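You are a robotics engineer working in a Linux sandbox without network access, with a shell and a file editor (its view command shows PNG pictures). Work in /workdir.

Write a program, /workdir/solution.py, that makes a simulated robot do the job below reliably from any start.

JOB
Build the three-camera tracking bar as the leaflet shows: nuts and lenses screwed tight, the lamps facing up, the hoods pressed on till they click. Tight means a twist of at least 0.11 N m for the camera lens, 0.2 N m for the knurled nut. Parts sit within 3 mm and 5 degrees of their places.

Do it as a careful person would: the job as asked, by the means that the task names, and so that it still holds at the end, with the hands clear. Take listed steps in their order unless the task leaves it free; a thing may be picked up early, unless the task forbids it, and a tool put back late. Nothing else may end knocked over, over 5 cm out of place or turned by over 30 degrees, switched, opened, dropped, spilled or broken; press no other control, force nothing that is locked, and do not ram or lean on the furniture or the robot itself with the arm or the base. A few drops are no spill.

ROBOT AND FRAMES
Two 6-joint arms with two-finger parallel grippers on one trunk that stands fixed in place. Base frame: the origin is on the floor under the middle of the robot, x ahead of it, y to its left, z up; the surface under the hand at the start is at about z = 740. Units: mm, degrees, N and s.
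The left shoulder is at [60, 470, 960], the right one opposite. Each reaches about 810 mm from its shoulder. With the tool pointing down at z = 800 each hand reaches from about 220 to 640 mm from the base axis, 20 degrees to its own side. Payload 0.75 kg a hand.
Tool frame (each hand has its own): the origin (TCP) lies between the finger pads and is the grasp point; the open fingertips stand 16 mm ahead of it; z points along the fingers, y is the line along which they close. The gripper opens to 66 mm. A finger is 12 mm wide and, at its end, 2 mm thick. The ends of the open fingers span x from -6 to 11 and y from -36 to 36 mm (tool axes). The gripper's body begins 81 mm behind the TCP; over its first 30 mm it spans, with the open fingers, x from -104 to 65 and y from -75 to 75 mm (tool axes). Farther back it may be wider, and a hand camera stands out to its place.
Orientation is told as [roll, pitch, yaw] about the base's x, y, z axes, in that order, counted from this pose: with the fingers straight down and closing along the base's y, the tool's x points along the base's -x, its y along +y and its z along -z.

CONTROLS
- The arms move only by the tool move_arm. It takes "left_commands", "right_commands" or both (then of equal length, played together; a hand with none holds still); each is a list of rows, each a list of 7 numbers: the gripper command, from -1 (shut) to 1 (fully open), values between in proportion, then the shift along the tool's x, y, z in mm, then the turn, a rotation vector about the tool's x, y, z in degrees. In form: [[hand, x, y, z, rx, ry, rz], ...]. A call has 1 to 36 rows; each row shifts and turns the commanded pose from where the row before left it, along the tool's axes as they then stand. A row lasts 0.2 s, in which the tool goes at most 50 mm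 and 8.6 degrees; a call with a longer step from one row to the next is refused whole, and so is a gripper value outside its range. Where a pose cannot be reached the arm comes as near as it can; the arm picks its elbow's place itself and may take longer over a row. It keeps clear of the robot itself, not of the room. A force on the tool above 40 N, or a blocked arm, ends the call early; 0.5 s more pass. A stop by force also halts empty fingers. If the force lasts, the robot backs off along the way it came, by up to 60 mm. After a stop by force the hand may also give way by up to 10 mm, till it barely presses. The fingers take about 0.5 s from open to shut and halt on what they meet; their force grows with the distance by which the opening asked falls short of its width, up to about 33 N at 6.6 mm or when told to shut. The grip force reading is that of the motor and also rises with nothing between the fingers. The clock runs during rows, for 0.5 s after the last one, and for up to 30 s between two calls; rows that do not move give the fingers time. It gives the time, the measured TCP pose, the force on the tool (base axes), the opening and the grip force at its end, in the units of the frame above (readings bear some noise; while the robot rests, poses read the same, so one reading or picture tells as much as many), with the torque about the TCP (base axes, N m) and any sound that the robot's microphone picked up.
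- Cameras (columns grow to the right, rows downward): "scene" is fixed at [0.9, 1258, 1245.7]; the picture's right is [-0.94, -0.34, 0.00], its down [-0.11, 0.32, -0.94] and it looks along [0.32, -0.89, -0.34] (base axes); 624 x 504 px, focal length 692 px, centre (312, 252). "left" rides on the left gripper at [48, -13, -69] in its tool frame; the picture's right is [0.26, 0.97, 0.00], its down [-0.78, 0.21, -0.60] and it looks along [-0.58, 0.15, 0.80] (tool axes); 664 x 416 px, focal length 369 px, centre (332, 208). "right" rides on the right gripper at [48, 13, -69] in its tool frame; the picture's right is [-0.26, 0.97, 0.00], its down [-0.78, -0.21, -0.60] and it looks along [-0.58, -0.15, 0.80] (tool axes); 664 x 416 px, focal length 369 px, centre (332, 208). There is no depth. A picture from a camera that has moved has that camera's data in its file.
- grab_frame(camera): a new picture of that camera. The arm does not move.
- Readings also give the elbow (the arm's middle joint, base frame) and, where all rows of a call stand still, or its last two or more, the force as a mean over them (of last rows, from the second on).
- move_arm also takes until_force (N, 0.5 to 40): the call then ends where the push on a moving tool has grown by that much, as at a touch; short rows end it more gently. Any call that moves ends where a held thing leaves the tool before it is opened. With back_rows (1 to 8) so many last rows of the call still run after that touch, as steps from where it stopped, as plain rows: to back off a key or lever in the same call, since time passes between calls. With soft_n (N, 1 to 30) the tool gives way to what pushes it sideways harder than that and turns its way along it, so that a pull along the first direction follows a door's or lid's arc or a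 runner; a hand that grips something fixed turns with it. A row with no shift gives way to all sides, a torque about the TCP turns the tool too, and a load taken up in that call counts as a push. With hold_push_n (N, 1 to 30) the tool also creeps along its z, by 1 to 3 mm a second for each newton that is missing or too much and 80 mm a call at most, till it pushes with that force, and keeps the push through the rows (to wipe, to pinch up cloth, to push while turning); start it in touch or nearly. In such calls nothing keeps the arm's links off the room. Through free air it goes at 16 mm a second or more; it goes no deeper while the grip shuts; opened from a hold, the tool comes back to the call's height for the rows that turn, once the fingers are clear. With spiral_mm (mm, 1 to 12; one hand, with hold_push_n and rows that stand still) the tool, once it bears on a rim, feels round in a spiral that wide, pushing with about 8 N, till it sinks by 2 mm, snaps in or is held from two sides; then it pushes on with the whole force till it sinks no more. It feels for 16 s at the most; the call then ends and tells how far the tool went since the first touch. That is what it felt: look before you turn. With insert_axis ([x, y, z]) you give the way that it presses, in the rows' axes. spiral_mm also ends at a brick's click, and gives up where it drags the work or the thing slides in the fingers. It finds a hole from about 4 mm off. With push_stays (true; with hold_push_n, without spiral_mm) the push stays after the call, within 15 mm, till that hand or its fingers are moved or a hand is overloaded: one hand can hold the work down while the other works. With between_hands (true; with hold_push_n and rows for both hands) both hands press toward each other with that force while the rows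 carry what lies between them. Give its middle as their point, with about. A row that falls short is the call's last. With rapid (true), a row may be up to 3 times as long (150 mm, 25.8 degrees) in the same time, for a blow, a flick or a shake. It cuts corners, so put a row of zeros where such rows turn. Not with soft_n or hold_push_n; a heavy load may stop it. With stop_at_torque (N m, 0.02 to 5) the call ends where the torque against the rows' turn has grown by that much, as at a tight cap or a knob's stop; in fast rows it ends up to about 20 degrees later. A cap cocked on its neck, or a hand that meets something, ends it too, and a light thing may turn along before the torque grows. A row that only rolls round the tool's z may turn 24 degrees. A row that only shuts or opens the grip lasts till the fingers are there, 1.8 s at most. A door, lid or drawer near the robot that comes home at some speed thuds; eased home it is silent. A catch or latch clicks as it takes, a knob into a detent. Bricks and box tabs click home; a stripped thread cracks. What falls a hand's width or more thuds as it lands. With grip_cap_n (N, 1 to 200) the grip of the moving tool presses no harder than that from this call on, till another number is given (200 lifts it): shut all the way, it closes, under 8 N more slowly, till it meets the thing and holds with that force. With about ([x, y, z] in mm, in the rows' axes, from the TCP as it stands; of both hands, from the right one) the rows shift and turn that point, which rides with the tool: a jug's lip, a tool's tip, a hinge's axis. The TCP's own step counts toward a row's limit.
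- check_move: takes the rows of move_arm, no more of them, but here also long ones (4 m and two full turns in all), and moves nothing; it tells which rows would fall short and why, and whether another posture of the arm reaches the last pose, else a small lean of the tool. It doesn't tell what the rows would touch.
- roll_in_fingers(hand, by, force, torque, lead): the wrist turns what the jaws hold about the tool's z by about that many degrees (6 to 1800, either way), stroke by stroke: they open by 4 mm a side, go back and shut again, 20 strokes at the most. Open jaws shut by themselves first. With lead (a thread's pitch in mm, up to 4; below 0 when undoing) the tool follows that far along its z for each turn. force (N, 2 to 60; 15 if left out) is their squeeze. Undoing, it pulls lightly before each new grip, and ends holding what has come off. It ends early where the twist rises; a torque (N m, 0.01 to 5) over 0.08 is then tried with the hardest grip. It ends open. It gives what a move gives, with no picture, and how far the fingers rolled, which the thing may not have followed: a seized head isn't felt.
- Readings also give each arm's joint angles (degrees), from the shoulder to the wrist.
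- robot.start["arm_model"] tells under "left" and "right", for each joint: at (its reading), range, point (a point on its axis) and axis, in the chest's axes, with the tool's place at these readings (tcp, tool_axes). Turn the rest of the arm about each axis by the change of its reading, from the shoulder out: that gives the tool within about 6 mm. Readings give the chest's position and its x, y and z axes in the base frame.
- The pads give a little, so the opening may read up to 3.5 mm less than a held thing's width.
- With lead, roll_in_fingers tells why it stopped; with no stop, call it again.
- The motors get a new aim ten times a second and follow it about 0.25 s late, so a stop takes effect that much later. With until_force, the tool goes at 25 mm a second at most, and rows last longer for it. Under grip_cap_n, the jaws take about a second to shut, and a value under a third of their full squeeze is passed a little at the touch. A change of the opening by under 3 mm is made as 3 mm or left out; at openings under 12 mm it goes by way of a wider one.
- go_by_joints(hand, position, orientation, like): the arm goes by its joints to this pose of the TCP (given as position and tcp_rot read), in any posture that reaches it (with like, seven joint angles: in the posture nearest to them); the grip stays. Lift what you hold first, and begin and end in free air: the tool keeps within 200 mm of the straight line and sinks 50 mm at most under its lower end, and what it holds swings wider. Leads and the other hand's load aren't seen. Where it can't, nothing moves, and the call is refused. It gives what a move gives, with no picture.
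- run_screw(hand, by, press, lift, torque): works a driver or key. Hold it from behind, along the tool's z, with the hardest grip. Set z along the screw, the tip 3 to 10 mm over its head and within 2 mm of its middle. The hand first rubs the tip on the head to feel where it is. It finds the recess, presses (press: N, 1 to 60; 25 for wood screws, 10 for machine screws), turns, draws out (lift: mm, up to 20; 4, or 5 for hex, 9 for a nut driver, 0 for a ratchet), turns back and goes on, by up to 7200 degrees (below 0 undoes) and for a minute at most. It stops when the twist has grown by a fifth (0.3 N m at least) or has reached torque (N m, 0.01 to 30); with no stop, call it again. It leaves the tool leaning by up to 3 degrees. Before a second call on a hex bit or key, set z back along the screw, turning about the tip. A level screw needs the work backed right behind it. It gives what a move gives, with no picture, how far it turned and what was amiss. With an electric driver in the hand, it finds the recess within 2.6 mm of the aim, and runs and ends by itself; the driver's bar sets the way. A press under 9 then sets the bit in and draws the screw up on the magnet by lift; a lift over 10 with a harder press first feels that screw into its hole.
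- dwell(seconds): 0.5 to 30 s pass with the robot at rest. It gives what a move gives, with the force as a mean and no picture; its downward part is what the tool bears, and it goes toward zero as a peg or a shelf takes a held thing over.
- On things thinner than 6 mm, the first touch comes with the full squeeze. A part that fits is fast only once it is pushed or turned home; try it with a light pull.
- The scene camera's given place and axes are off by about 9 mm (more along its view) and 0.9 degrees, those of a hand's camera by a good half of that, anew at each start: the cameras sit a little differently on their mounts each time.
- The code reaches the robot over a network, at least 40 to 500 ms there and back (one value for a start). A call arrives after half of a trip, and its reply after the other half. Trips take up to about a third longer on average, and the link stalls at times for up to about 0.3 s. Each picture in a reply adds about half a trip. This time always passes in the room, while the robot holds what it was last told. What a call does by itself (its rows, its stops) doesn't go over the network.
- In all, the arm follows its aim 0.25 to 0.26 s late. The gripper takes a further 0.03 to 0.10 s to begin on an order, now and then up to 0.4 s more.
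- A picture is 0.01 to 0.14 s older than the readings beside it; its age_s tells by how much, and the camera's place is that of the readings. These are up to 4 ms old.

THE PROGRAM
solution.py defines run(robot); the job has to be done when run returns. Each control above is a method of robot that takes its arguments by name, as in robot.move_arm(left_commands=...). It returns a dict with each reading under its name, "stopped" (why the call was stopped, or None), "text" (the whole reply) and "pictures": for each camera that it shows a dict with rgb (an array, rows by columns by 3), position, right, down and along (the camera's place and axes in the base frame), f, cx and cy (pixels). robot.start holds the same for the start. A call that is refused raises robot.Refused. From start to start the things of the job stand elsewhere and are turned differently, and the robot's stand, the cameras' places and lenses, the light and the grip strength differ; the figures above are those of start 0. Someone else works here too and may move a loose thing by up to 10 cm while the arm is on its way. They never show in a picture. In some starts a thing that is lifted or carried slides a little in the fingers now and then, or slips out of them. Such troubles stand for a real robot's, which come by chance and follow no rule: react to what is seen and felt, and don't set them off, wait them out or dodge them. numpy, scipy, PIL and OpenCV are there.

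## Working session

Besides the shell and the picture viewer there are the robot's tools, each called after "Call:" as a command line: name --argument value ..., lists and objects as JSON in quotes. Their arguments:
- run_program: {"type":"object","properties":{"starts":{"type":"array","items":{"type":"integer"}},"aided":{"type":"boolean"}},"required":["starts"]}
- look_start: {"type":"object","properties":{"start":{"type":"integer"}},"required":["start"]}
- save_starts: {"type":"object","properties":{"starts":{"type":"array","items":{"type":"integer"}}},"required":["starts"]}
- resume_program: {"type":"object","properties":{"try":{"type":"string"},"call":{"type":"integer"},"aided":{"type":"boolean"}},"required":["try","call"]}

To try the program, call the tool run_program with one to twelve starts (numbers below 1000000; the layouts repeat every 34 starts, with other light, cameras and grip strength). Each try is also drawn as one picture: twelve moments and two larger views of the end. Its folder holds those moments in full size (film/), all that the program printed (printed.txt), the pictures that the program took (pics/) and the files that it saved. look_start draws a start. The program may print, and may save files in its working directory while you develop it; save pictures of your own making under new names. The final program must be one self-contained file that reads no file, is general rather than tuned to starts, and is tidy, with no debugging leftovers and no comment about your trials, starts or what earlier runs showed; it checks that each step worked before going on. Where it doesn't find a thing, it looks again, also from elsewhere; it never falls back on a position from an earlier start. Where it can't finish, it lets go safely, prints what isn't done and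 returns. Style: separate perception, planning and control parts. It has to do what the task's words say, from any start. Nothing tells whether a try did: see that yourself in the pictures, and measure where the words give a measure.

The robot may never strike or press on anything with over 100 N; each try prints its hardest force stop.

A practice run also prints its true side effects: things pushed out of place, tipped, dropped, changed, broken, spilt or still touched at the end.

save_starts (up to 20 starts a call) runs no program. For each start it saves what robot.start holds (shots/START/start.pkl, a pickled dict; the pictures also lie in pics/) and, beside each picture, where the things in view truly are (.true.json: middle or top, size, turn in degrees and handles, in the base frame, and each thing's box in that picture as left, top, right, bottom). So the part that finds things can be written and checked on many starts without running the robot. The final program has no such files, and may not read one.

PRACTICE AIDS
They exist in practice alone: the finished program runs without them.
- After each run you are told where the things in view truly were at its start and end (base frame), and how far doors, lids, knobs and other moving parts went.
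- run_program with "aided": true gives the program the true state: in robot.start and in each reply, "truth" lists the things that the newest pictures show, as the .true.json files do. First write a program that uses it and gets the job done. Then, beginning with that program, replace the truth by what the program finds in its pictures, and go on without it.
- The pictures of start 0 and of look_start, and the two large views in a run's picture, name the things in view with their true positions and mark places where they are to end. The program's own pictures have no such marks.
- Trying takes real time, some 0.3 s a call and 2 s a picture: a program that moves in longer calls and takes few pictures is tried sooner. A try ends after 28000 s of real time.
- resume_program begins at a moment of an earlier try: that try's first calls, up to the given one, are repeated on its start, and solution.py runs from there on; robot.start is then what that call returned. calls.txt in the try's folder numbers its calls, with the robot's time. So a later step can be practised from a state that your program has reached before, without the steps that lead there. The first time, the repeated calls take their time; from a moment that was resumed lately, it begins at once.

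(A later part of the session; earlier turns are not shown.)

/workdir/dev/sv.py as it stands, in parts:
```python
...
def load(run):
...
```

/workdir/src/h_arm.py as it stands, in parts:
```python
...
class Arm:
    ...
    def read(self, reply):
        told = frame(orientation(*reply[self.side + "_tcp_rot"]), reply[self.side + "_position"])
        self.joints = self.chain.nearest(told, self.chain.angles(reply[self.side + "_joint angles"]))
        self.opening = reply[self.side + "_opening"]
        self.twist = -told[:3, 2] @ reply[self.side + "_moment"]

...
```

Call:
run_program --starts '[114,115,117,121,122,123,124,125,126,127]' --aided true

```text
start 114: the program ran to its end; ended at 451 s after 204 calls; force stops 0; side effects: none; picture: runs/037_start114/film.png
truly, at the start (base frame, mm): tracker chassis middle [430.0, -50.0, 770.0], turned -90.0 degrees; tracker cover middle [557.0, 4.0, 758.0], turned 89.0 degrees; tracker camera middle [590.0, 343.0, 758.0], turned 137.0 degrees; lamp ring middle [326.0, -355.0, 745.0], turned 40.0 degrees; tracker camera middle [394.0, 274.0, 758.0], turned -159.0 degrees; lamp ring middle [279.0, -164.0, 745.0], turned 111.0 degrees; tracker camera middle [339.0, 400.0, 758.0], turned -107.0 degrees; lamp ring middle [569.0, -457.0, 745.0], turned 91.0 degrees; camera lens middle [309.0, 316.0, 754.0], turned 141.0 degrees; lens hood middle [295.0, -456.0, 758.0], turned 102.0 degrees; camera lens middle [466.0, 222.0, 754.0], turned -76.0 degrees; lens hood middle [494.0, -498.0, 758.0], turned 9.0 degrees; camera lens middle [322.0, 24.0, 754.0], turned -22.0 degrees; lens hood middle [455.0, -353.0, 758.0], turned 156.0 degrees; knurled nut middle [289.0, 128.0, 748.0], turned 22.0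 degrees; knurled nut middle [309.0, -90.0, 748.0], turned 4.0 degrees
truly, at the end (base frame, mm): tracker chassis middle [430.0, -50.0, 770.0], turned -90.0 degrees; tracker cover middle [596.0, -3.0, 758.0], turned 96.0 degrees; tracker camera middle [430.0, 110.0, 769.0], turned 180.0 degrees; lamp ring middle [326.0, -355.0, 745.0], turned 40.0 degrees; tracker camera middle [430.0, -210.0, 769.0], turned -180.0 degrees; lamp ring middle [279.0, -164.0, 745.0], turned 111.0 degrees; tracker camera middle [430.0, -50.0, 769.0], turned 180.0 degrees; lamp ring middle [569.0, -457.0, 745.0], turned 91.0 degrees; camera lens middle [309.0, 316.0, 754.0], turned 141.0 degrees; lens hood middle [295.0, -456.0, 758.0], turned 102.0 degrees; camera lens middle [466.0, 222.0, 754.0], turned -76.0 degrees; lens hood middle [494.0, -498.0, 758.0], turned 9.0 degrees; camera lens middle [322.0, 24.0, 754.0], turned -22.0 degrees; lens hood middle [455.0, -353.0, 758.0], turned 156.0 degrees; knurled nut middle [289.0, 128.0, 748.0], turned 22.0 degrees; knurled nut middle [309.0, -90.0, 748.0], turned 4.0 degrees
Trying anew: the held thing left the tool.
Trying anew: the held thing left the tool.
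dev abort

start 115: the program ran to its end; ended at 417 s after 213 calls; force stops 0; side effects: none; picture: runs/037_start115/film.png
truly, at the start (base frame, mm): tracker chassis middle [445.0, 57.0, 770.0], turned -93.0 degrees; tracker cover middle [591.0, 77.0, 758.0], turned -97.0 degrees; tracker camera middle [311.0, 174.0, 758.0], turned 126.0 degrees; lamp ring middle [550.0, -268.0, 745.0], turned -3.0 degrees; tracker camera middle [542.0, 371.0, 758.0], turned -117.0 degrees; lamp ring middle [445.0, -355.0, 745.0], turned 73.0 degrees; tracker camera middle [431.0, 442.0, 758.0], turned 178.0 degrees; lamp ring middle [347.0, -325.0, 745.0], turned 33.0 degrees; camera lens middle [340.0, 312.0, 754.0], turned -61.0 degrees; lens hood middle [342.0, -63.0, 758.0], turned -17.0 degrees; camera lens middle [496.0, 509.0, 754.0], turned 143.0 degrees; lens hood middle [402.0, -242.0, 758.0], turned -96.0 degrees; camera lens middle [538.0, 447.0, 754.0], turned 38.0 degrees; lens hood middle [669.0, -384.0, 758.0], turned -29.0 degrees; knurled nut middle [460.0, 344.0, 748.0], turned -64.0 degrees; knurled nut middle [362.0, -163.0, 748.0], turned 171.0 degrees
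truly, at the end (base frame, mm): tracker chassis middle [442.0, 41.0, 770.0], turned -90.0 degrees; tracker cover middle [570.0, 41.0, 758.0], turned -94.0 degrees; tracker camera middle [442.0, -119.0, 769.0], turned 89.0 degrees; lamp ring middle [550.0, -268.0, 745.0], turned -3.0 degrees; tracker camera middle [442.0, 41.0, 769.0], turned -90.0 degrees; lamp ring middle [445.0, -355.0, 745.0], turned 73.0 degrees; tracker camera middle [442.0, 201.0, 769.0], turned 180.0 degrees; lamp ring middle [347.0, -325.0, 745.0], turned 33.0 degrees; camera lens middle [340.0, 312.0, 754.0], turned -61.0 degrees; lens hood middle [342.0, -63.0, 758.0], turned -17.0 degrees; camera lens middle [496.0, 509.0, 754.0], turned 143.0 degrees; lens hood middle [402.0, -242.0, 758.0], turned -96.0 degrees; camera lens middle [538.0, 447.0, 754.0], turned 38.0 degrees; lens hood middle [669.0, -384.0, 758.0], turned -29.0 degrees; knurled nut middle [460.0, 344.0, 748.0], turned -64.0 degrees; knurled nut middle [362.0, -163.0, 748.0], turned 171.0 degrees
Trying anew: the held thing left the tool.
Trying anew: the held thing left the tool.
dev abort

start 117: the program ran to its end; ended at 474 s after 236 calls; force stops 0; side effects: none; picture: runs/037_start117/film.png
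truly, at the start (base frame, mm): tracker chassis middle [472.0, -40.0, 770.0], turned -90.0 degrees; tracker cover middle [604.0, 7.0, 758.0], turned -103.0 degrees; tracker camera middle [671.0, 370.0, 758.0], turned 55.0 degrees; lamp ring middle [423.0, -391.0, 745.0], turned -13.0 degrees; tracker camera middle [526.0, 354.0, 758.0], turned -149.0 degrees; lamp ring middle [383.0, -319.0, 745.0], turned -105.0 degrees; tracker camera middle [518.0, 264.0, 758.0], turned -89.0 degrees; lamp ring middle [670.0, -275.0, 745.0], turned -41.0 degrees; camera lens middle [358.0, 107.0, 754.0], turned 25.0 degrees; lens hood middle [587.0, -364.0, 758.0], turned -126.0 degrees; camera lens middle [404.0, 219.0, 754.0], turned 61.0 degrees; lens hood middle [354.0, -215.0, 758.0], turned -125.0 degrees; camera lens middle [401.0, 301.0, 754.0], turned -23.0 degrees; lens hood middle [514.0, -480.0, 758.0], turned -159.0 degrees; knurled nut middle [371.0, -60.0, 748.0], turned -177.0 degrees; knurled nut middle [374.0, -105.0, 748.0], turned -173.0 degrees
truly, at the end (base frame, mm): tracker chassis middle [436.0, -42.0, 770.0], turned -91.0 degrees; tracker cover middle [454.0, -42.0, 785.0], turned -91.0 degrees; tracker camera middle [438.0, 118.0, 770.0], turned 89.0 degrees; lamp ring middle [423.0, -391.0, 745.0], turned -13.0 degrees; tracker camera middle [437.0, -42.0, 769.0], turned 89.0 degrees; lamp ring middle [383.0, -319.0, 745.0], turned -105.0 degrees; tracker camera middle [435.0, -202.0, 769.0], turned 179.0 degrees; lamp ring middle [670.0, -275.0, 745.0], turned -41.0 degrees; camera lens middle [358.0, 107.0, 754.0], turned 25.0 degrees; lens hood middle [587.0, -364.0, 758.0], turned -126.0 degrees; camera lens middle [404.0, 219.0, 754.0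], turned 61.0 degrees; lens hood middle [354.0, -215.0, 758.0], turned -125.0 degrees; camera lens middle [401.0, 301.0, 754.0], turned -23.0 degrees; lens hood middle [514.0, -480.0, 758.0], turned -159.0 degrees; knurled nut middle [371.0, -60.0, 748.0], turned -177.0 degrees; knurled nut middle [374.0, -105.0, 748.0], turned -173.0 degrees
Trying anew: the held thing left the tool.
Trying anew: the held thing left the tool.
dev abort

start 121: the program ran to its end; ended at 970 s after 443 calls; force stops 0; side effects: none; picture: runs/037_start121/film.png
truly, at the start (base frame, mm): tracker chassis middle [498.0, 74.0, 770.0], turned -92.0 degrees; tracker cover middle [631.0, 100.0, 758.0], turned -95.0 degrees; tracker camera middle [539.0, 443.0, 758.0], turned 122.0 degrees; lamp ring middle [428.0, -360.0, 745.0], turned 81.0 degrees; tracker camera middle [456.0, 345.0, 758.0], turned -58.0 degrees; lamp ring middle [404.0, 116.0, 745.0], turned -141.0 degrees; tracker camera middle [318.0, 208.0, 758.0], turned 100.0 degrees; lamp ring middle [396.0, -151.0, 745.0], turned 60.0 degrees; camera lens middle [418.0, 234.0, 754.0], turned -91.0 degrees; lens hood middle [397.0, -230.0, 758.0], turned 178.0 degrees; camera lens middle [343.0, 283.0, 754.0], turned 90.0 degrees; lens hood middle [710.0, -359.0, 758.0], turned 95.0 degrees; camera lens middle [649.0, 393.0, 754.0], turned -138.0 degrees; lens hood middle [557.0, -318.0, 758.0], turned -171.0 degrees; knurled nut middle [416.0, 184.0, 748.0], turned -169.0 degrees; knurled nut middle [387.0, -86.0, 748.0], turned -103.0 degrees
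truly, at the end (base frame, mm): tracker chassis middle [435.0, 35.0, 770.0], turned -89.0 degrees; tracker cover middle [435.0, 36.0, 769.0], turned -89.0 degrees; tracker camera middle [435.0, 35.0, 769.0], turned 91.0 degrees; lamp ring middle [428.0, -360.0, 745.0], turned 81.0 degrees; tracker camera middle [438.0, -125.0, 769.0], turned 91.0 degrees; lamp ring middle [388.0, -440.0, 745.0], turned 15.0 degrees; lens hood middle [397.0, -230.0, 758.0], turned 178.0 degrees; camera lens middle [343.0, 283.0, 754.0], turned 90.0 degrees; lens hood middle [710.0, -359.0, 758.0], turned 95.0 degrees; camera lens middle [649.0, 393.0, 754.0], turned -138.0 degrees; lens hood middle [557.0, -318.0, 758.0], turned -171.0 degrees; knurled nut middle [494.0, -401.0, 748.0], turned -147.0 degrees; tracker leaflet middle [816.0, -5.0, 873.0], turned -94.0 degrees
Trying anew: the held thing left the tool.
Trying anew: the held thing left the tool.
Trying anew: the held thing left the tool.
Trying anew: the held thing left the tool.
Trying anew: the held thing left the tool.
dev abort

start 122: the program ran to its end; ended at 378 s after 200 calls; force stops 0; side effects: none; picture: runs/037_start122/film.png
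truly, at the start (base frame, mm): tracker chassis middle [449.0, 9.0, 770.0], turned -92.0 degrees; tracker cover middle [566.0, 7.0, 758.0], turned -86.0 degrees; tracker camera middle [340.0, -39.0, 758.0], turned 49.0 degrees; lamp ring middle [383.0, -417.0, 745.0], turned -87.0 degrees; tracker camera middle [367.0, 275.0, 758.0], turned 97.0 degrees; lamp ring middle [473.0, -310.0, 745.0], turned 134.0 degrees; tracker camera middle [355.0, 393.0, 758.0], turned -4.0 degrees; lamp ring middle [372.0, -298.0, 745.0], turned 55.0 degrees; camera lens middle [363.0, 182.0, 754.0], turned -91.0 degrees; lens hood middle [579.0, -396.0, 758.0], turned -128.0 degrees; camera lens middle [350.0, 463.0, 754.0], turned 157.0 degrees; lens hood middle [329.0, -121.0, 758.0], turned 79.0 degrees; camera lens middle [500.0, 397.0, 754.0], turned 11.0 degrees; lens hood middle [594.0, -302.0, 758.0], turned -107.0 degrees; knurled nut middle [357.0, 122.0, 748.0], turned 56.0 degrees; knurled nut middle [314.0, -228.0, 748.0], turned -70.0 degrees
truly, at the end (base frame, mm): tracker chassis middle [435.0, 39.0, 770.0], turned -91.0 degrees; tracker cover middle [446.0, 41.0, 784.0], turned -91.0 degrees; tracker camera middle [431.0, -121.0, 769.0], turned -2.0 degrees; lamp ring middle [383.0, -417.0, 745.0], turned -87.0 degrees; tracker camera middle [435.0, 39.0, 769.0], turned 89.0 degrees; lamp ring middle [473.0, -310.0, 745.0], turned 134.0 degrees; tracker camera middle [438.0, 199.0, 769.0], turned -1.0 degrees; lamp ring middle [372.0, -298.0, 745.0], turned 55.0 degrees; camera lens middle [363.0, 182.0, 754.0], turned -91.0 degrees; lens hood middle [579.0, -396.0, 758.0], turned -128.0 degrees; camera lens middle [350.0, 463.0, 754.0], turned 157.0 degrees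; lens hood middle [329.0, -121.0, 758.0], turned 79.0 degrees; camera lens middle [500.0, 397.0, 754.0], turned 11.0 degrees; lens hood middle [594.0, -302.0, 758.0], turned -107.0 degrees; knurled nut middle [357.0, 122.0, 748.0], turned 56.0 degrees; knurled nut middle [314.0, -228.0, 748.0], turned -70.0 degrees
Trying anew: the held thing left the tool.
dev abort

start 123: the program ran to its end; ended at 553 s after 234 calls; force stops 0; side effects: none; picture: runs/037_start123/film.png
truly, at the start (base frame, mm): tracker chassis middle [485.0, -5.0, 770.0], turned -94.0 degrees; tracker cover middle [628.0, 78.0, 758.0], turned -101.0 degrees; tracker camera middle [348.0, 51.0, 758.0], turned -83.0 degrees; lamp ring middle [366.0, -364.0, 745.0], turned 76.0 degrees; tracker camera middle [504.0, 251.0, 758.0], turned -106.0 degrees; lamp ring middle [362.0, -22.0, 745.0], turned -86.0 degrees; tracker camera middle [325.0, 486.0, 758.0], turned 60.0 degrees; lamp ring middle [652.0, -245.0, 745.0], turned -69.0 degrees; camera lens middle [384.0, 493.0, 754.0], turned 114.0 degrees; lens hood middle [635.0, -383.0, 758.0], turned -122.0 degrees; camera lens middle [342.0, 165.0, 754.0], turned 73.0 degrees; lens hood middle [367.0, -257.0, 758.0], turned -130.0 degrees; camera lens middle [531.0, 475.0, 754.0], turned 40.0 degrees; lens hood middle [465.0, -394.0, 758.0], turned -108.0 degrees; knurled nut middle [543.0, 362.0, 748.0], turned 34.0 degrees; knurled nut middle [396.0, -103.0, 748.0], turned 88.0 degrees
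truly, at the end (base frame, mm): tracker chassis middle [449.0, -40.0, 770.0], turned -86.0 degrees; tracker cover middle [509.0, -47.0, 767.0], turned -87.0 degrees; tracker camera middle [459.0, -200.0, 769.0], turned -175.0 degrees; lamp ring middle [366.0, -364.0, 745.0], turned 76.0 degrees; tracker camera middle [448.0, -41.0, 769.0], turned -86.0 degrees; lamp ring middle [362.0, -22.0, 745.0], turned -86.0 degrees; tracker camera middle [438.0, 120.0, 769.0], turned 94.0 degrees; lamp ring middle [652.0, -245.0, 745.0], turned -69.0 degrees; camera lens middle [384.0, 493.0, 754.0], turned 114.0 degrees; lens hood middle [635.0, -383.0, 758.0], turned -122.0 degrees; camera lens middle [342.0, 165.0, 754.0], turned 73.0 degrees; lens hood middle [538.0, -319.0, 758.0], turned -139.0 degrees; camera lens middle [531.0, 475.0, 754.0], turned 40.0 degrees; lens hood middle [465.0, -394.0, 758.0], turned -108.0 degrees; knurled nut middle [543.0, 362.0, 748.0], turned 34.0 degrees; knurled nut middle [304.0, -69.0, 748.0], turned 101.0 degrees
Trying anew: the nut is not seen where it should be.
Trying anew: the held thing left the tool.
Trying anew: the held thing left the tool.
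dev abort

start 124: the program ran to its end; ended at 372 s after 174 calls; force stops 0; side effects: none; picture: runs/037_start124/film.png
truly, at the start (base frame, mm): tracker chassis middle [430.0, -50.0, 770.0], turned -90.0 degrees; tracker cover middle [560.0, -12.0, 758.0], turned -105.0 degrees; tracker camera middle [348.0, 65.0, 758.0], turned -12.0 degrees; lamp ring middle [620.0, -380.0, 745.0], turned -147.0 degrees; tracker camera middle [567.0, 353.0, 758.0], turned -119.0 degrees; lamp ring middle [531.0, -286.0, 745.0], turned -92.0 degrees; tracker camera middle [312.0, 299.0, 758.0], turned -178.0 degrees; lamp ring middle [502.0, -535.0, 745.0], turned -36.0 degrees; camera lens middle [402.0, 402.0, 754.0], turned 96.0 degrees; lens hood middle [309.0, -336.0, 758.0], turned 20.0 degrees; camera lens middle [347.0, 159.0, 754.0], turned -127.0 degrees; lens hood middle [310.0, -147.0, 758.0], turned 110.0 degrees; camera lens middle [388.0, 348.0, 754.0], turned -24.0 degrees; lens hood middle [501.0, -448.0, 758.0], turned -77.0 degrees; knurled nut middle [266.0, 8.0, 748.0], turned 50.0 degrees; knurled nut middle [403.0, -335.0, 748.0], turned -163.0 degrees
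truly, at the end (base frame, mm): tracker chassis middle [430.0, -50.0, 770.0], turned -90.0 degrees; tracker cover middle [442.0, -44.0, 784.0], turned -90.0 degrees; tracker camera middle [430.0, -210.0, 769.0], turned -90.0 degrees; lamp ring middle [620.0, -380.0, 745.0], turned -147.0 degrees; tracker camera middle [430.0, 110.0, 769.0], turned -90.0 degrees; lamp ring middle [531.0, -286.0, 745.0], turned -92.0 degrees; tracker camera middle [430.0, -50.0, 769.0], turned 90.0 degrees; lamp ring middle [502.0, -535.0, 745.0], turned -36.0 degrees; camera lens middle [402.0, 402.0, 754.0], turned 96.0 degrees; lens hood middle [309.0, -336.0, 758.0], turned 20.0 degrees; lens hood middle [310.0, -147.0, 758.0], turned 110.0 degrees; camera lens middle [388.0, 348.0, 754.0], turned -24.0 degrees; lens hood middle [501.0, -448.0, 758.0], turned -77.0 degrees; knurled nut middle [266.0, 8.0, 748.0], turned 50.0 degrees; knurled nut middle [403.0, -335.0, 748.0], turned -163.0 degrees; tracker leaflet middle [803.0, -100.0, 873.0], turned -88.0 degrees
Trying anew: the held thing left the tool.
dev abort

start 125: the program ran to its end; ended at 577 s after 266 calls; force stops 0; side effects: none; picture: runs/037_start125/film.png
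truly, at the start (base frame, mm): tracker chassis middle [514.0, 32.0, 770.0], turned -92.0 degrees; tracker cover middle [643.0, 65.0, 758.0], turned -84.0 degrees; tracker camera middle [508.0, 441.0, 758.0], turned -15.0 degrees; lamp ring middle [597.0, -249.0, 745.0], turned -154.0 degrees; tracker camera middle [661.0, 316.0, 758.0], turned -96.0 degrees; lamp ring middle [422.0, -97.0, 745.0], turned 170.0 degrees; tracker camera middle [557.0, 295.0, 758.0], turned -159.0 degrees; lamp ring middle [589.0, -375.0, 745.0], turned 93.0 degrees; camera lens middle [413.0, 335.0, 754.0], turned 133.0 degrees; lens hood middle [408.0, -308.0, 758.0], turned 53.0 degrees; camera lens middle [321.0, 483.0, 754.0], turned -173.0 degrees; lens hood middle [498.0, -327.0, 758.0], turned -157.0 degrees; camera lens middle [518.0, 356.0, 754.0], turned -179.0 degrees; lens hood middle [704.0, -210.0, 758.0], turned -87.0 degrees; knurled nut middle [435.0, 145.0, 748.0], turned -105.0 degrees; knurled nut middle [427.0, 269.0, 748.0], turned 144.0 degrees
truly, at the end (base frame, mm): tracker chassis middle [433.0, -46.0, 770.0], turned -90.0 degrees; tracker cover middle [526.0, -28.0, 758.0], turned -94.0 degrees; tracker camera middle [433.0, 115.0, 769.0], turned 0.0 degrees; lamp ring middle [597.0, -249.0, 745.0], turned -154.0 degrees; tracker camera middle [433.0, -46.0, 769.0], turned -180.0 degrees; lamp ring middle [397.0, -404.0, 745.0], turned 129.0 degrees; tracker camera middle [432.0, -206.0, 769.0], turned 90.0 degrees; lamp ring middle [589.0, -375.0, 745.0], turned 93.0 degrees; camera lens middle [413.0, 335.0, 754.0], turned 133.0 degrees; lens hood middle [408.0, -308.0, 758.0], turned 53.0 degrees; camera lens middle [321.0, 483.0, 754.0], turned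 -173.0 degrees; lens hood middle [498.0, -327.0, 758.0], turned -157.0 degrees; camera lens middle [518.0, 356.0, 754.0], turned -179.0 degrees; lens hood middle [704.0, -210.0, 758.0], turned -87.0 degrees; knurled nut middle [418.0, 416.0, 748.0], turned -61.0 degrees; knurled nut middle [427.0, 269.0, 748.0], turned 144.0 degrees
Trying anew: the lamp ring is not seen where it should be.
Trying anew: the held thing left the tool.
Trying anew: the held thing left the tool.
dev abort

start 126: the program ran to its end; ended at 620 s after 273 calls; force stops 0; side effects: none; picture: runs/037_start126/film.png
truly, at the start (base frame, mm): tracker chassis middle [487.0, 126.0, 770.0], turned -90.0 degrees; tracker cover middle [638.0, 109.0, 758.0], turned -83.0 degrees; tracker camera middle [564.0, 476.0, 758.0], turned 108.0 degrees; lamp ring middle [400.0, -40.0, 745.0], turned 71.0 degrees; tracker camera middle [352.0, 89.0, 758.0], turned -76.0 degrees; lamp ring middle [578.0, -234.0, 745.0], turned -99.0 degrees; tracker camera middle [427.0, 370.0, 758.0], turned -178.0 degrees; lamp ring middle [500.0, -132.0, 745.0], turned -44.0 degrees; camera lens middle [654.0, 474.0, 754.0], turned -158.0 degrees; lens hood middle [547.0, -373.0, 758.0], turned 52.0 degrees; camera lens middle [621.0, 385.0, 754.0], turned 39.0 degrees; lens hood middle [342.0, -407.0, 758.0], turned 147.0 degrees; camera lens middle [377.0, 208.0, 754.0], turned 67.0 degrees; lens hood middle [380.0, -263.0, 758.0], turned -47.0 degrees; knurled nut middle [425.0, -126.0, 748.0], turned 100.0 degrees; knurled nut middle [344.0, 340.0, 748.0], turned -152.0 degrees
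truly, at the end (base frame, mm): tracker chassis middle [439.0, 118.0, 770.0], turned -88.0 degrees; tracker cover middle [450.0, 119.0, 781.0], turned -88.0 degrees; tracker camera middle [440.0, 118.0, 769.0], turned 91.0 degrees; lamp ring middle [459.0, -321.0, 745.0], turned 47.0 degrees; tracker camera middle [443.0, -42.0, 769.0], turned -88.0 degrees; lamp ring middle [578.0, -234.0, 745.0], turned -99.0 degrees; tracker camera middle [435.0, 278.0, 769.0], turned -178.0 degrees; lamp ring middle [500.0, -132.0, 745.0], turned -44.0 degrees; camera lens middle [654.0, 474.0, 754.0], turned -158.0 degrees; lens hood middle [547.0, -373.0, 758.0], turned 52.0 degrees; camera lens middle [621.0, 385.0, 754.0], turned 39.0 degrees; lens hood middle [342.0, -407.0, 758.0], turned 147.0 degrees; camera lens middle [393.0, 465.0, 757.0], turned 120.0 degrees; lens hood middle [380.0, -263.0, 758.0], turned -47.0 degrees; knurled nut middle [425.0, -126.0, 748.0], turned 100.0 degrees; knurled nut middle [344.0, 340.0, 748.0], turned -152.0 degrees
Trying anew: the camera lies otherwise than planned for.
Trying anew: the held thing left the tool.
Trying anew: the held thing left the tool.
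Trying anew: the held thing left the tool.
Trying anew: the held thing left the tool.
dev abort

start 127: the program ran to its end; ended at 476 s after 246 calls; force stops 0; side effects: none; picture: runs/037_start127/film.png
truly, at the start (base frame, mm): tracker chassis middle [453.0, 3.0, 770.0], turned -90.0 degrees; tracker cover middle [572.0, -57.0, 758.0], turned 86.0 degrees; tracker camera middle [328.0, 133.0, 758.0], turned 96.0 degrees; lamp ring middle [414.0, -272.0, 745.0], turned 157.0 degrees; tracker camera middle [291.0, -26.0, 758.0], turned 32.0 degrees; lamp ring middle [518.0, -448.0, 745.0], turned 25.0 degrees; tracker camera middle [658.0, 275.0, 758.0], turned 180.0 degrees; lamp ring middle [328.0, -390.0, 745.0], turned -161.0 degrees; camera lens middle [565.0, 354.0, 754.0], turned 29.0 degrees; lens hood middle [489.0, -358.0, 758.0], turned 173.0 degrees; camera lens middle [348.0, 76.0, 754.0], turned 7.0 degrees; lens hood middle [324.0, -103.0, 758.0], turned 55.0 degrees; camera lens middle [413.0, 283.0, 754.0], turned -22.0 degrees; lens hood middle [609.0, -396.0, 758.0], turned -114.0 degrees; knurled nut middle [294.0, -268.0, 748.0], turned 177.0 degrees; knurled nut middle [359.0, 265.0, 748.0], turned -100.0 degrees
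truly, at the end (base frame, mm): tracker chassis middle [444.0, 32.0, 770.0], turned -90.0 degrees; tracker cover middle [501.0, -17.0, 767.0], turned 89.0 degrees; tracker camera middle [443.0, 192.0, 769.0], turned -180.0 degrees; lamp ring middle [414.0, -272.0, 745.0], turned 157.0 degrees; tracker camera middle [445.0, -127.0, 769.0], turned 1.0 degrees; lamp ring middle [518.0, -448.0, 745.0], turned 25.0 degrees; tracker camera middle [444.0, 33.0, 769.0], turned 179.0 degrees; lamp ring middle [328.0, -390.0, 745.0], turned -161.0 degrees; camera lens middle [565.0, 354.0, 754.0], turned 29.0 degrees; lens hood middle [489.0, -358.0, 758.0], turned 173.0 degrees; camera lens middle [348.0, 76.0, 754.0], turned 7.0 degrees; lens hood middle [324.0, -103.0, 758.0], turned 55.0 degrees; camera lens middle [413.0, 283.0, 754.0], turned -22.0 degrees; lens hood middle [609.0, -396.0, 758.0], turned -114.0 degrees; knurled nut middle [294.0, -268.0, 748.0], turned 177.0 degrees; knurled nut middle [359.0, 265.0, 748.0], turned -100.0 degrees
Trying anew: the held thing left the tool.
Trying anew: the held thing left the tool.
Trying anew: the held thing left the tool.
dev abort
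```

```bash
cd /workdir; for r in runs/037_*; do echo "${r: -3}"; python - $r <<'EOF'
import re,sys,ast
L=open(sys.argv[1]+'/out.txt').read().split('\n')
for i,l in enumerate(L):
    if 'DROP' in l:
        T=ast.literal_eval(L[i+1].split('LANDED ')[1]);c=[t for t in T if t[0]=='cover'];b=[t for t in T if t[0]=='chassis']
        print('  ',l.strip()[5:],'->',c[:1] and (c[0][1],c[0][2],'tilt',c[0][3]),b[:1] and b[0][1][:2])
    if ' bad' in l: print('  ',l)
EOF
done; python - <<'EOF'
import cv2,numpy as np,pickle,glob,os
ims=[]
for r in (117,122,123,124,126,127):
    fs=sorted(glob.glob(f'/workdir/runs/037_start{r}/looks/s*.pkl'),key=lambda f:int(os.path.basename(f)[1:-4]))[-5:]
    s,t=pickle.load(open(fs[1],'rb'));im=s['rgb'][...,::-1];im=(255*(im/np.percentile(im,95)).clip(0,1)**.6).astype('uint8').copy();cv2.putText(im,str(r),(5,25),0,.8,(255,0,0),2);ims.append(im)
cv2.imwrite('/workdir/view/m.png',np.vstack([np.hstack(ims[i:i+2]) for i in (0,2,4)]))
EOF
```

```text
114
   row 5/16 [ 89.4 -89.8  95.7] -> ([535.0, 65.0, 758.0], 90.0, 'tilt', 0) [430.0, -50.0]
   row 12/16 [ 0.6 -6.9 88.6] -> ([596.0, -3.0, 758.0], 96.0, 'tilt', 180) [430.0, -50.0]
   == call 193 bad
115
   row 10/15 [  0.9 -15.9  89.8] -> ([508.0, 62.0, 758.0], -91.0, 'tilt', 0) [442.0, 41.0]
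   row 10/13 [-3.2 -5.6 90.5] -> ([570.0, 41.0, 758.0], -94.0, 'tilt', 180) [442.0, 41.0]
   == call 202 bad
117
   row 5/16 [103.2 -86.4  83.6] -> ([540.0, 79.0, 758.0], -91.0, 'tilt', 0) [436.0, -42.0]
   row 12/14 [ 0.5 -2.5 85.6] -> ([454.0, -42.0, 785.0], -91.0, 'tilt', 26) [436.0, -42.0]
   == call 224 bad
121
   row 8/17 [ 26.9 -95.5  93.9] -> ([577.0, 107.0, 758.0], -89.0, 'tilt', 0) [435.0, 35.0]
   row 11/16 [  0.1 -20.6  91.1] -> ([514.0, 66.0, 758.0], -89.0, 'tilt', 0) [435.0, 35.0]
   row 6/13 [  9.7 -48.8  89.1] -> ([517.0, 66.0, 758.0], -90.0, 'tilt', 0) [435.0, 35.0]
   row 5/13 [ 17.6 -64.4  90.4] -> ([513.0, 70.0, 758.0], -90.0, 'tilt', 0) [435.0, 35.0]
   row 3/13 [ 33.  -79.6  87.6] -> ([498.0, 73.0, 758.0], -89.0, 'tilt', 0) [435.0, 35.0]
122
   row 11/13 [-0.4 -4.5 87.7] -> ([446.0, 41.0, 784.0], -91.0, 'tilt', 21) [435.0, 39.0]
   == call 189 bad
123
   row 5/17 [ 108.  -112.3   91.1] -> ([564.0, 99.0, 758.0], -90.0, 'tilt', 0) [449.0, -40.0]
   row 10/14 [ 2.1 -4.4 89.1] -> ([509.0, -47.0, 767.0], -87.0, 'tilt', 19) [449.0, -40.0]
   == call 222 bad
124
   row 12/14 [ 1.2 -2.3 90.5] -> ([442.0, -44.0, 784.0], -90.0, 'tilt', 20) [430.0, -50.0]
   == call 163 bad
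125
   row 11/19 [ 44.1 -58.3  88.9] -> ([534.0, 47.0, 758.0], -91.0, 'tilt', 0) [433.0, -46.0]
   row 13/15 [-0.3 -4.3 86.9] -> ([526.0, -28.0, 758.0], -94.0, 'tilt', 180) [433.0, -46.0]
   == call 255 bad
126
   row 7/16 [ -8.5 -92.   91.3] -> ([574.0, 131.0, 758.0], -89.0, 'tilt', 0) [439.0, 118.0]
   row 4/16 [   6.1 -130.6   87.4] -> ([572.0, 133.0, 758.0], -89.0, 'tilt', 0) [439.0, 118.0]
   row 5/16 [   3.  -115.1   92.4] -> ([567.0, 136.0, 758.0], -90.0, 'tilt', 0) [439.0, 118.0]
   row 14/15 [-1.8 -1.6 87.5] -> ([450.0, 119.0, 781.0], -88.0, 'tilt', 31) [439.0, 118.0]
   == call 261 bad
127
   row 9/15 [-23.5 -24.5  90.1] -> ([520.0, -41.0, 758.0], 92.0, 'tilt', 0) [444.0, 32.0]
   row 4/15 [-91.1 -81.8  86.5] -> ([526.0, -66.0, 758.0], 90.0, 'tilt', 0) [444.0, 32.0]
   row 10/15 [ -7.9 -12.6  92.5] -> ([501.0, -17.0, 767.0], 89.0, 'tilt', 20) [444.0, 32.0]
   == call 235 bad
```

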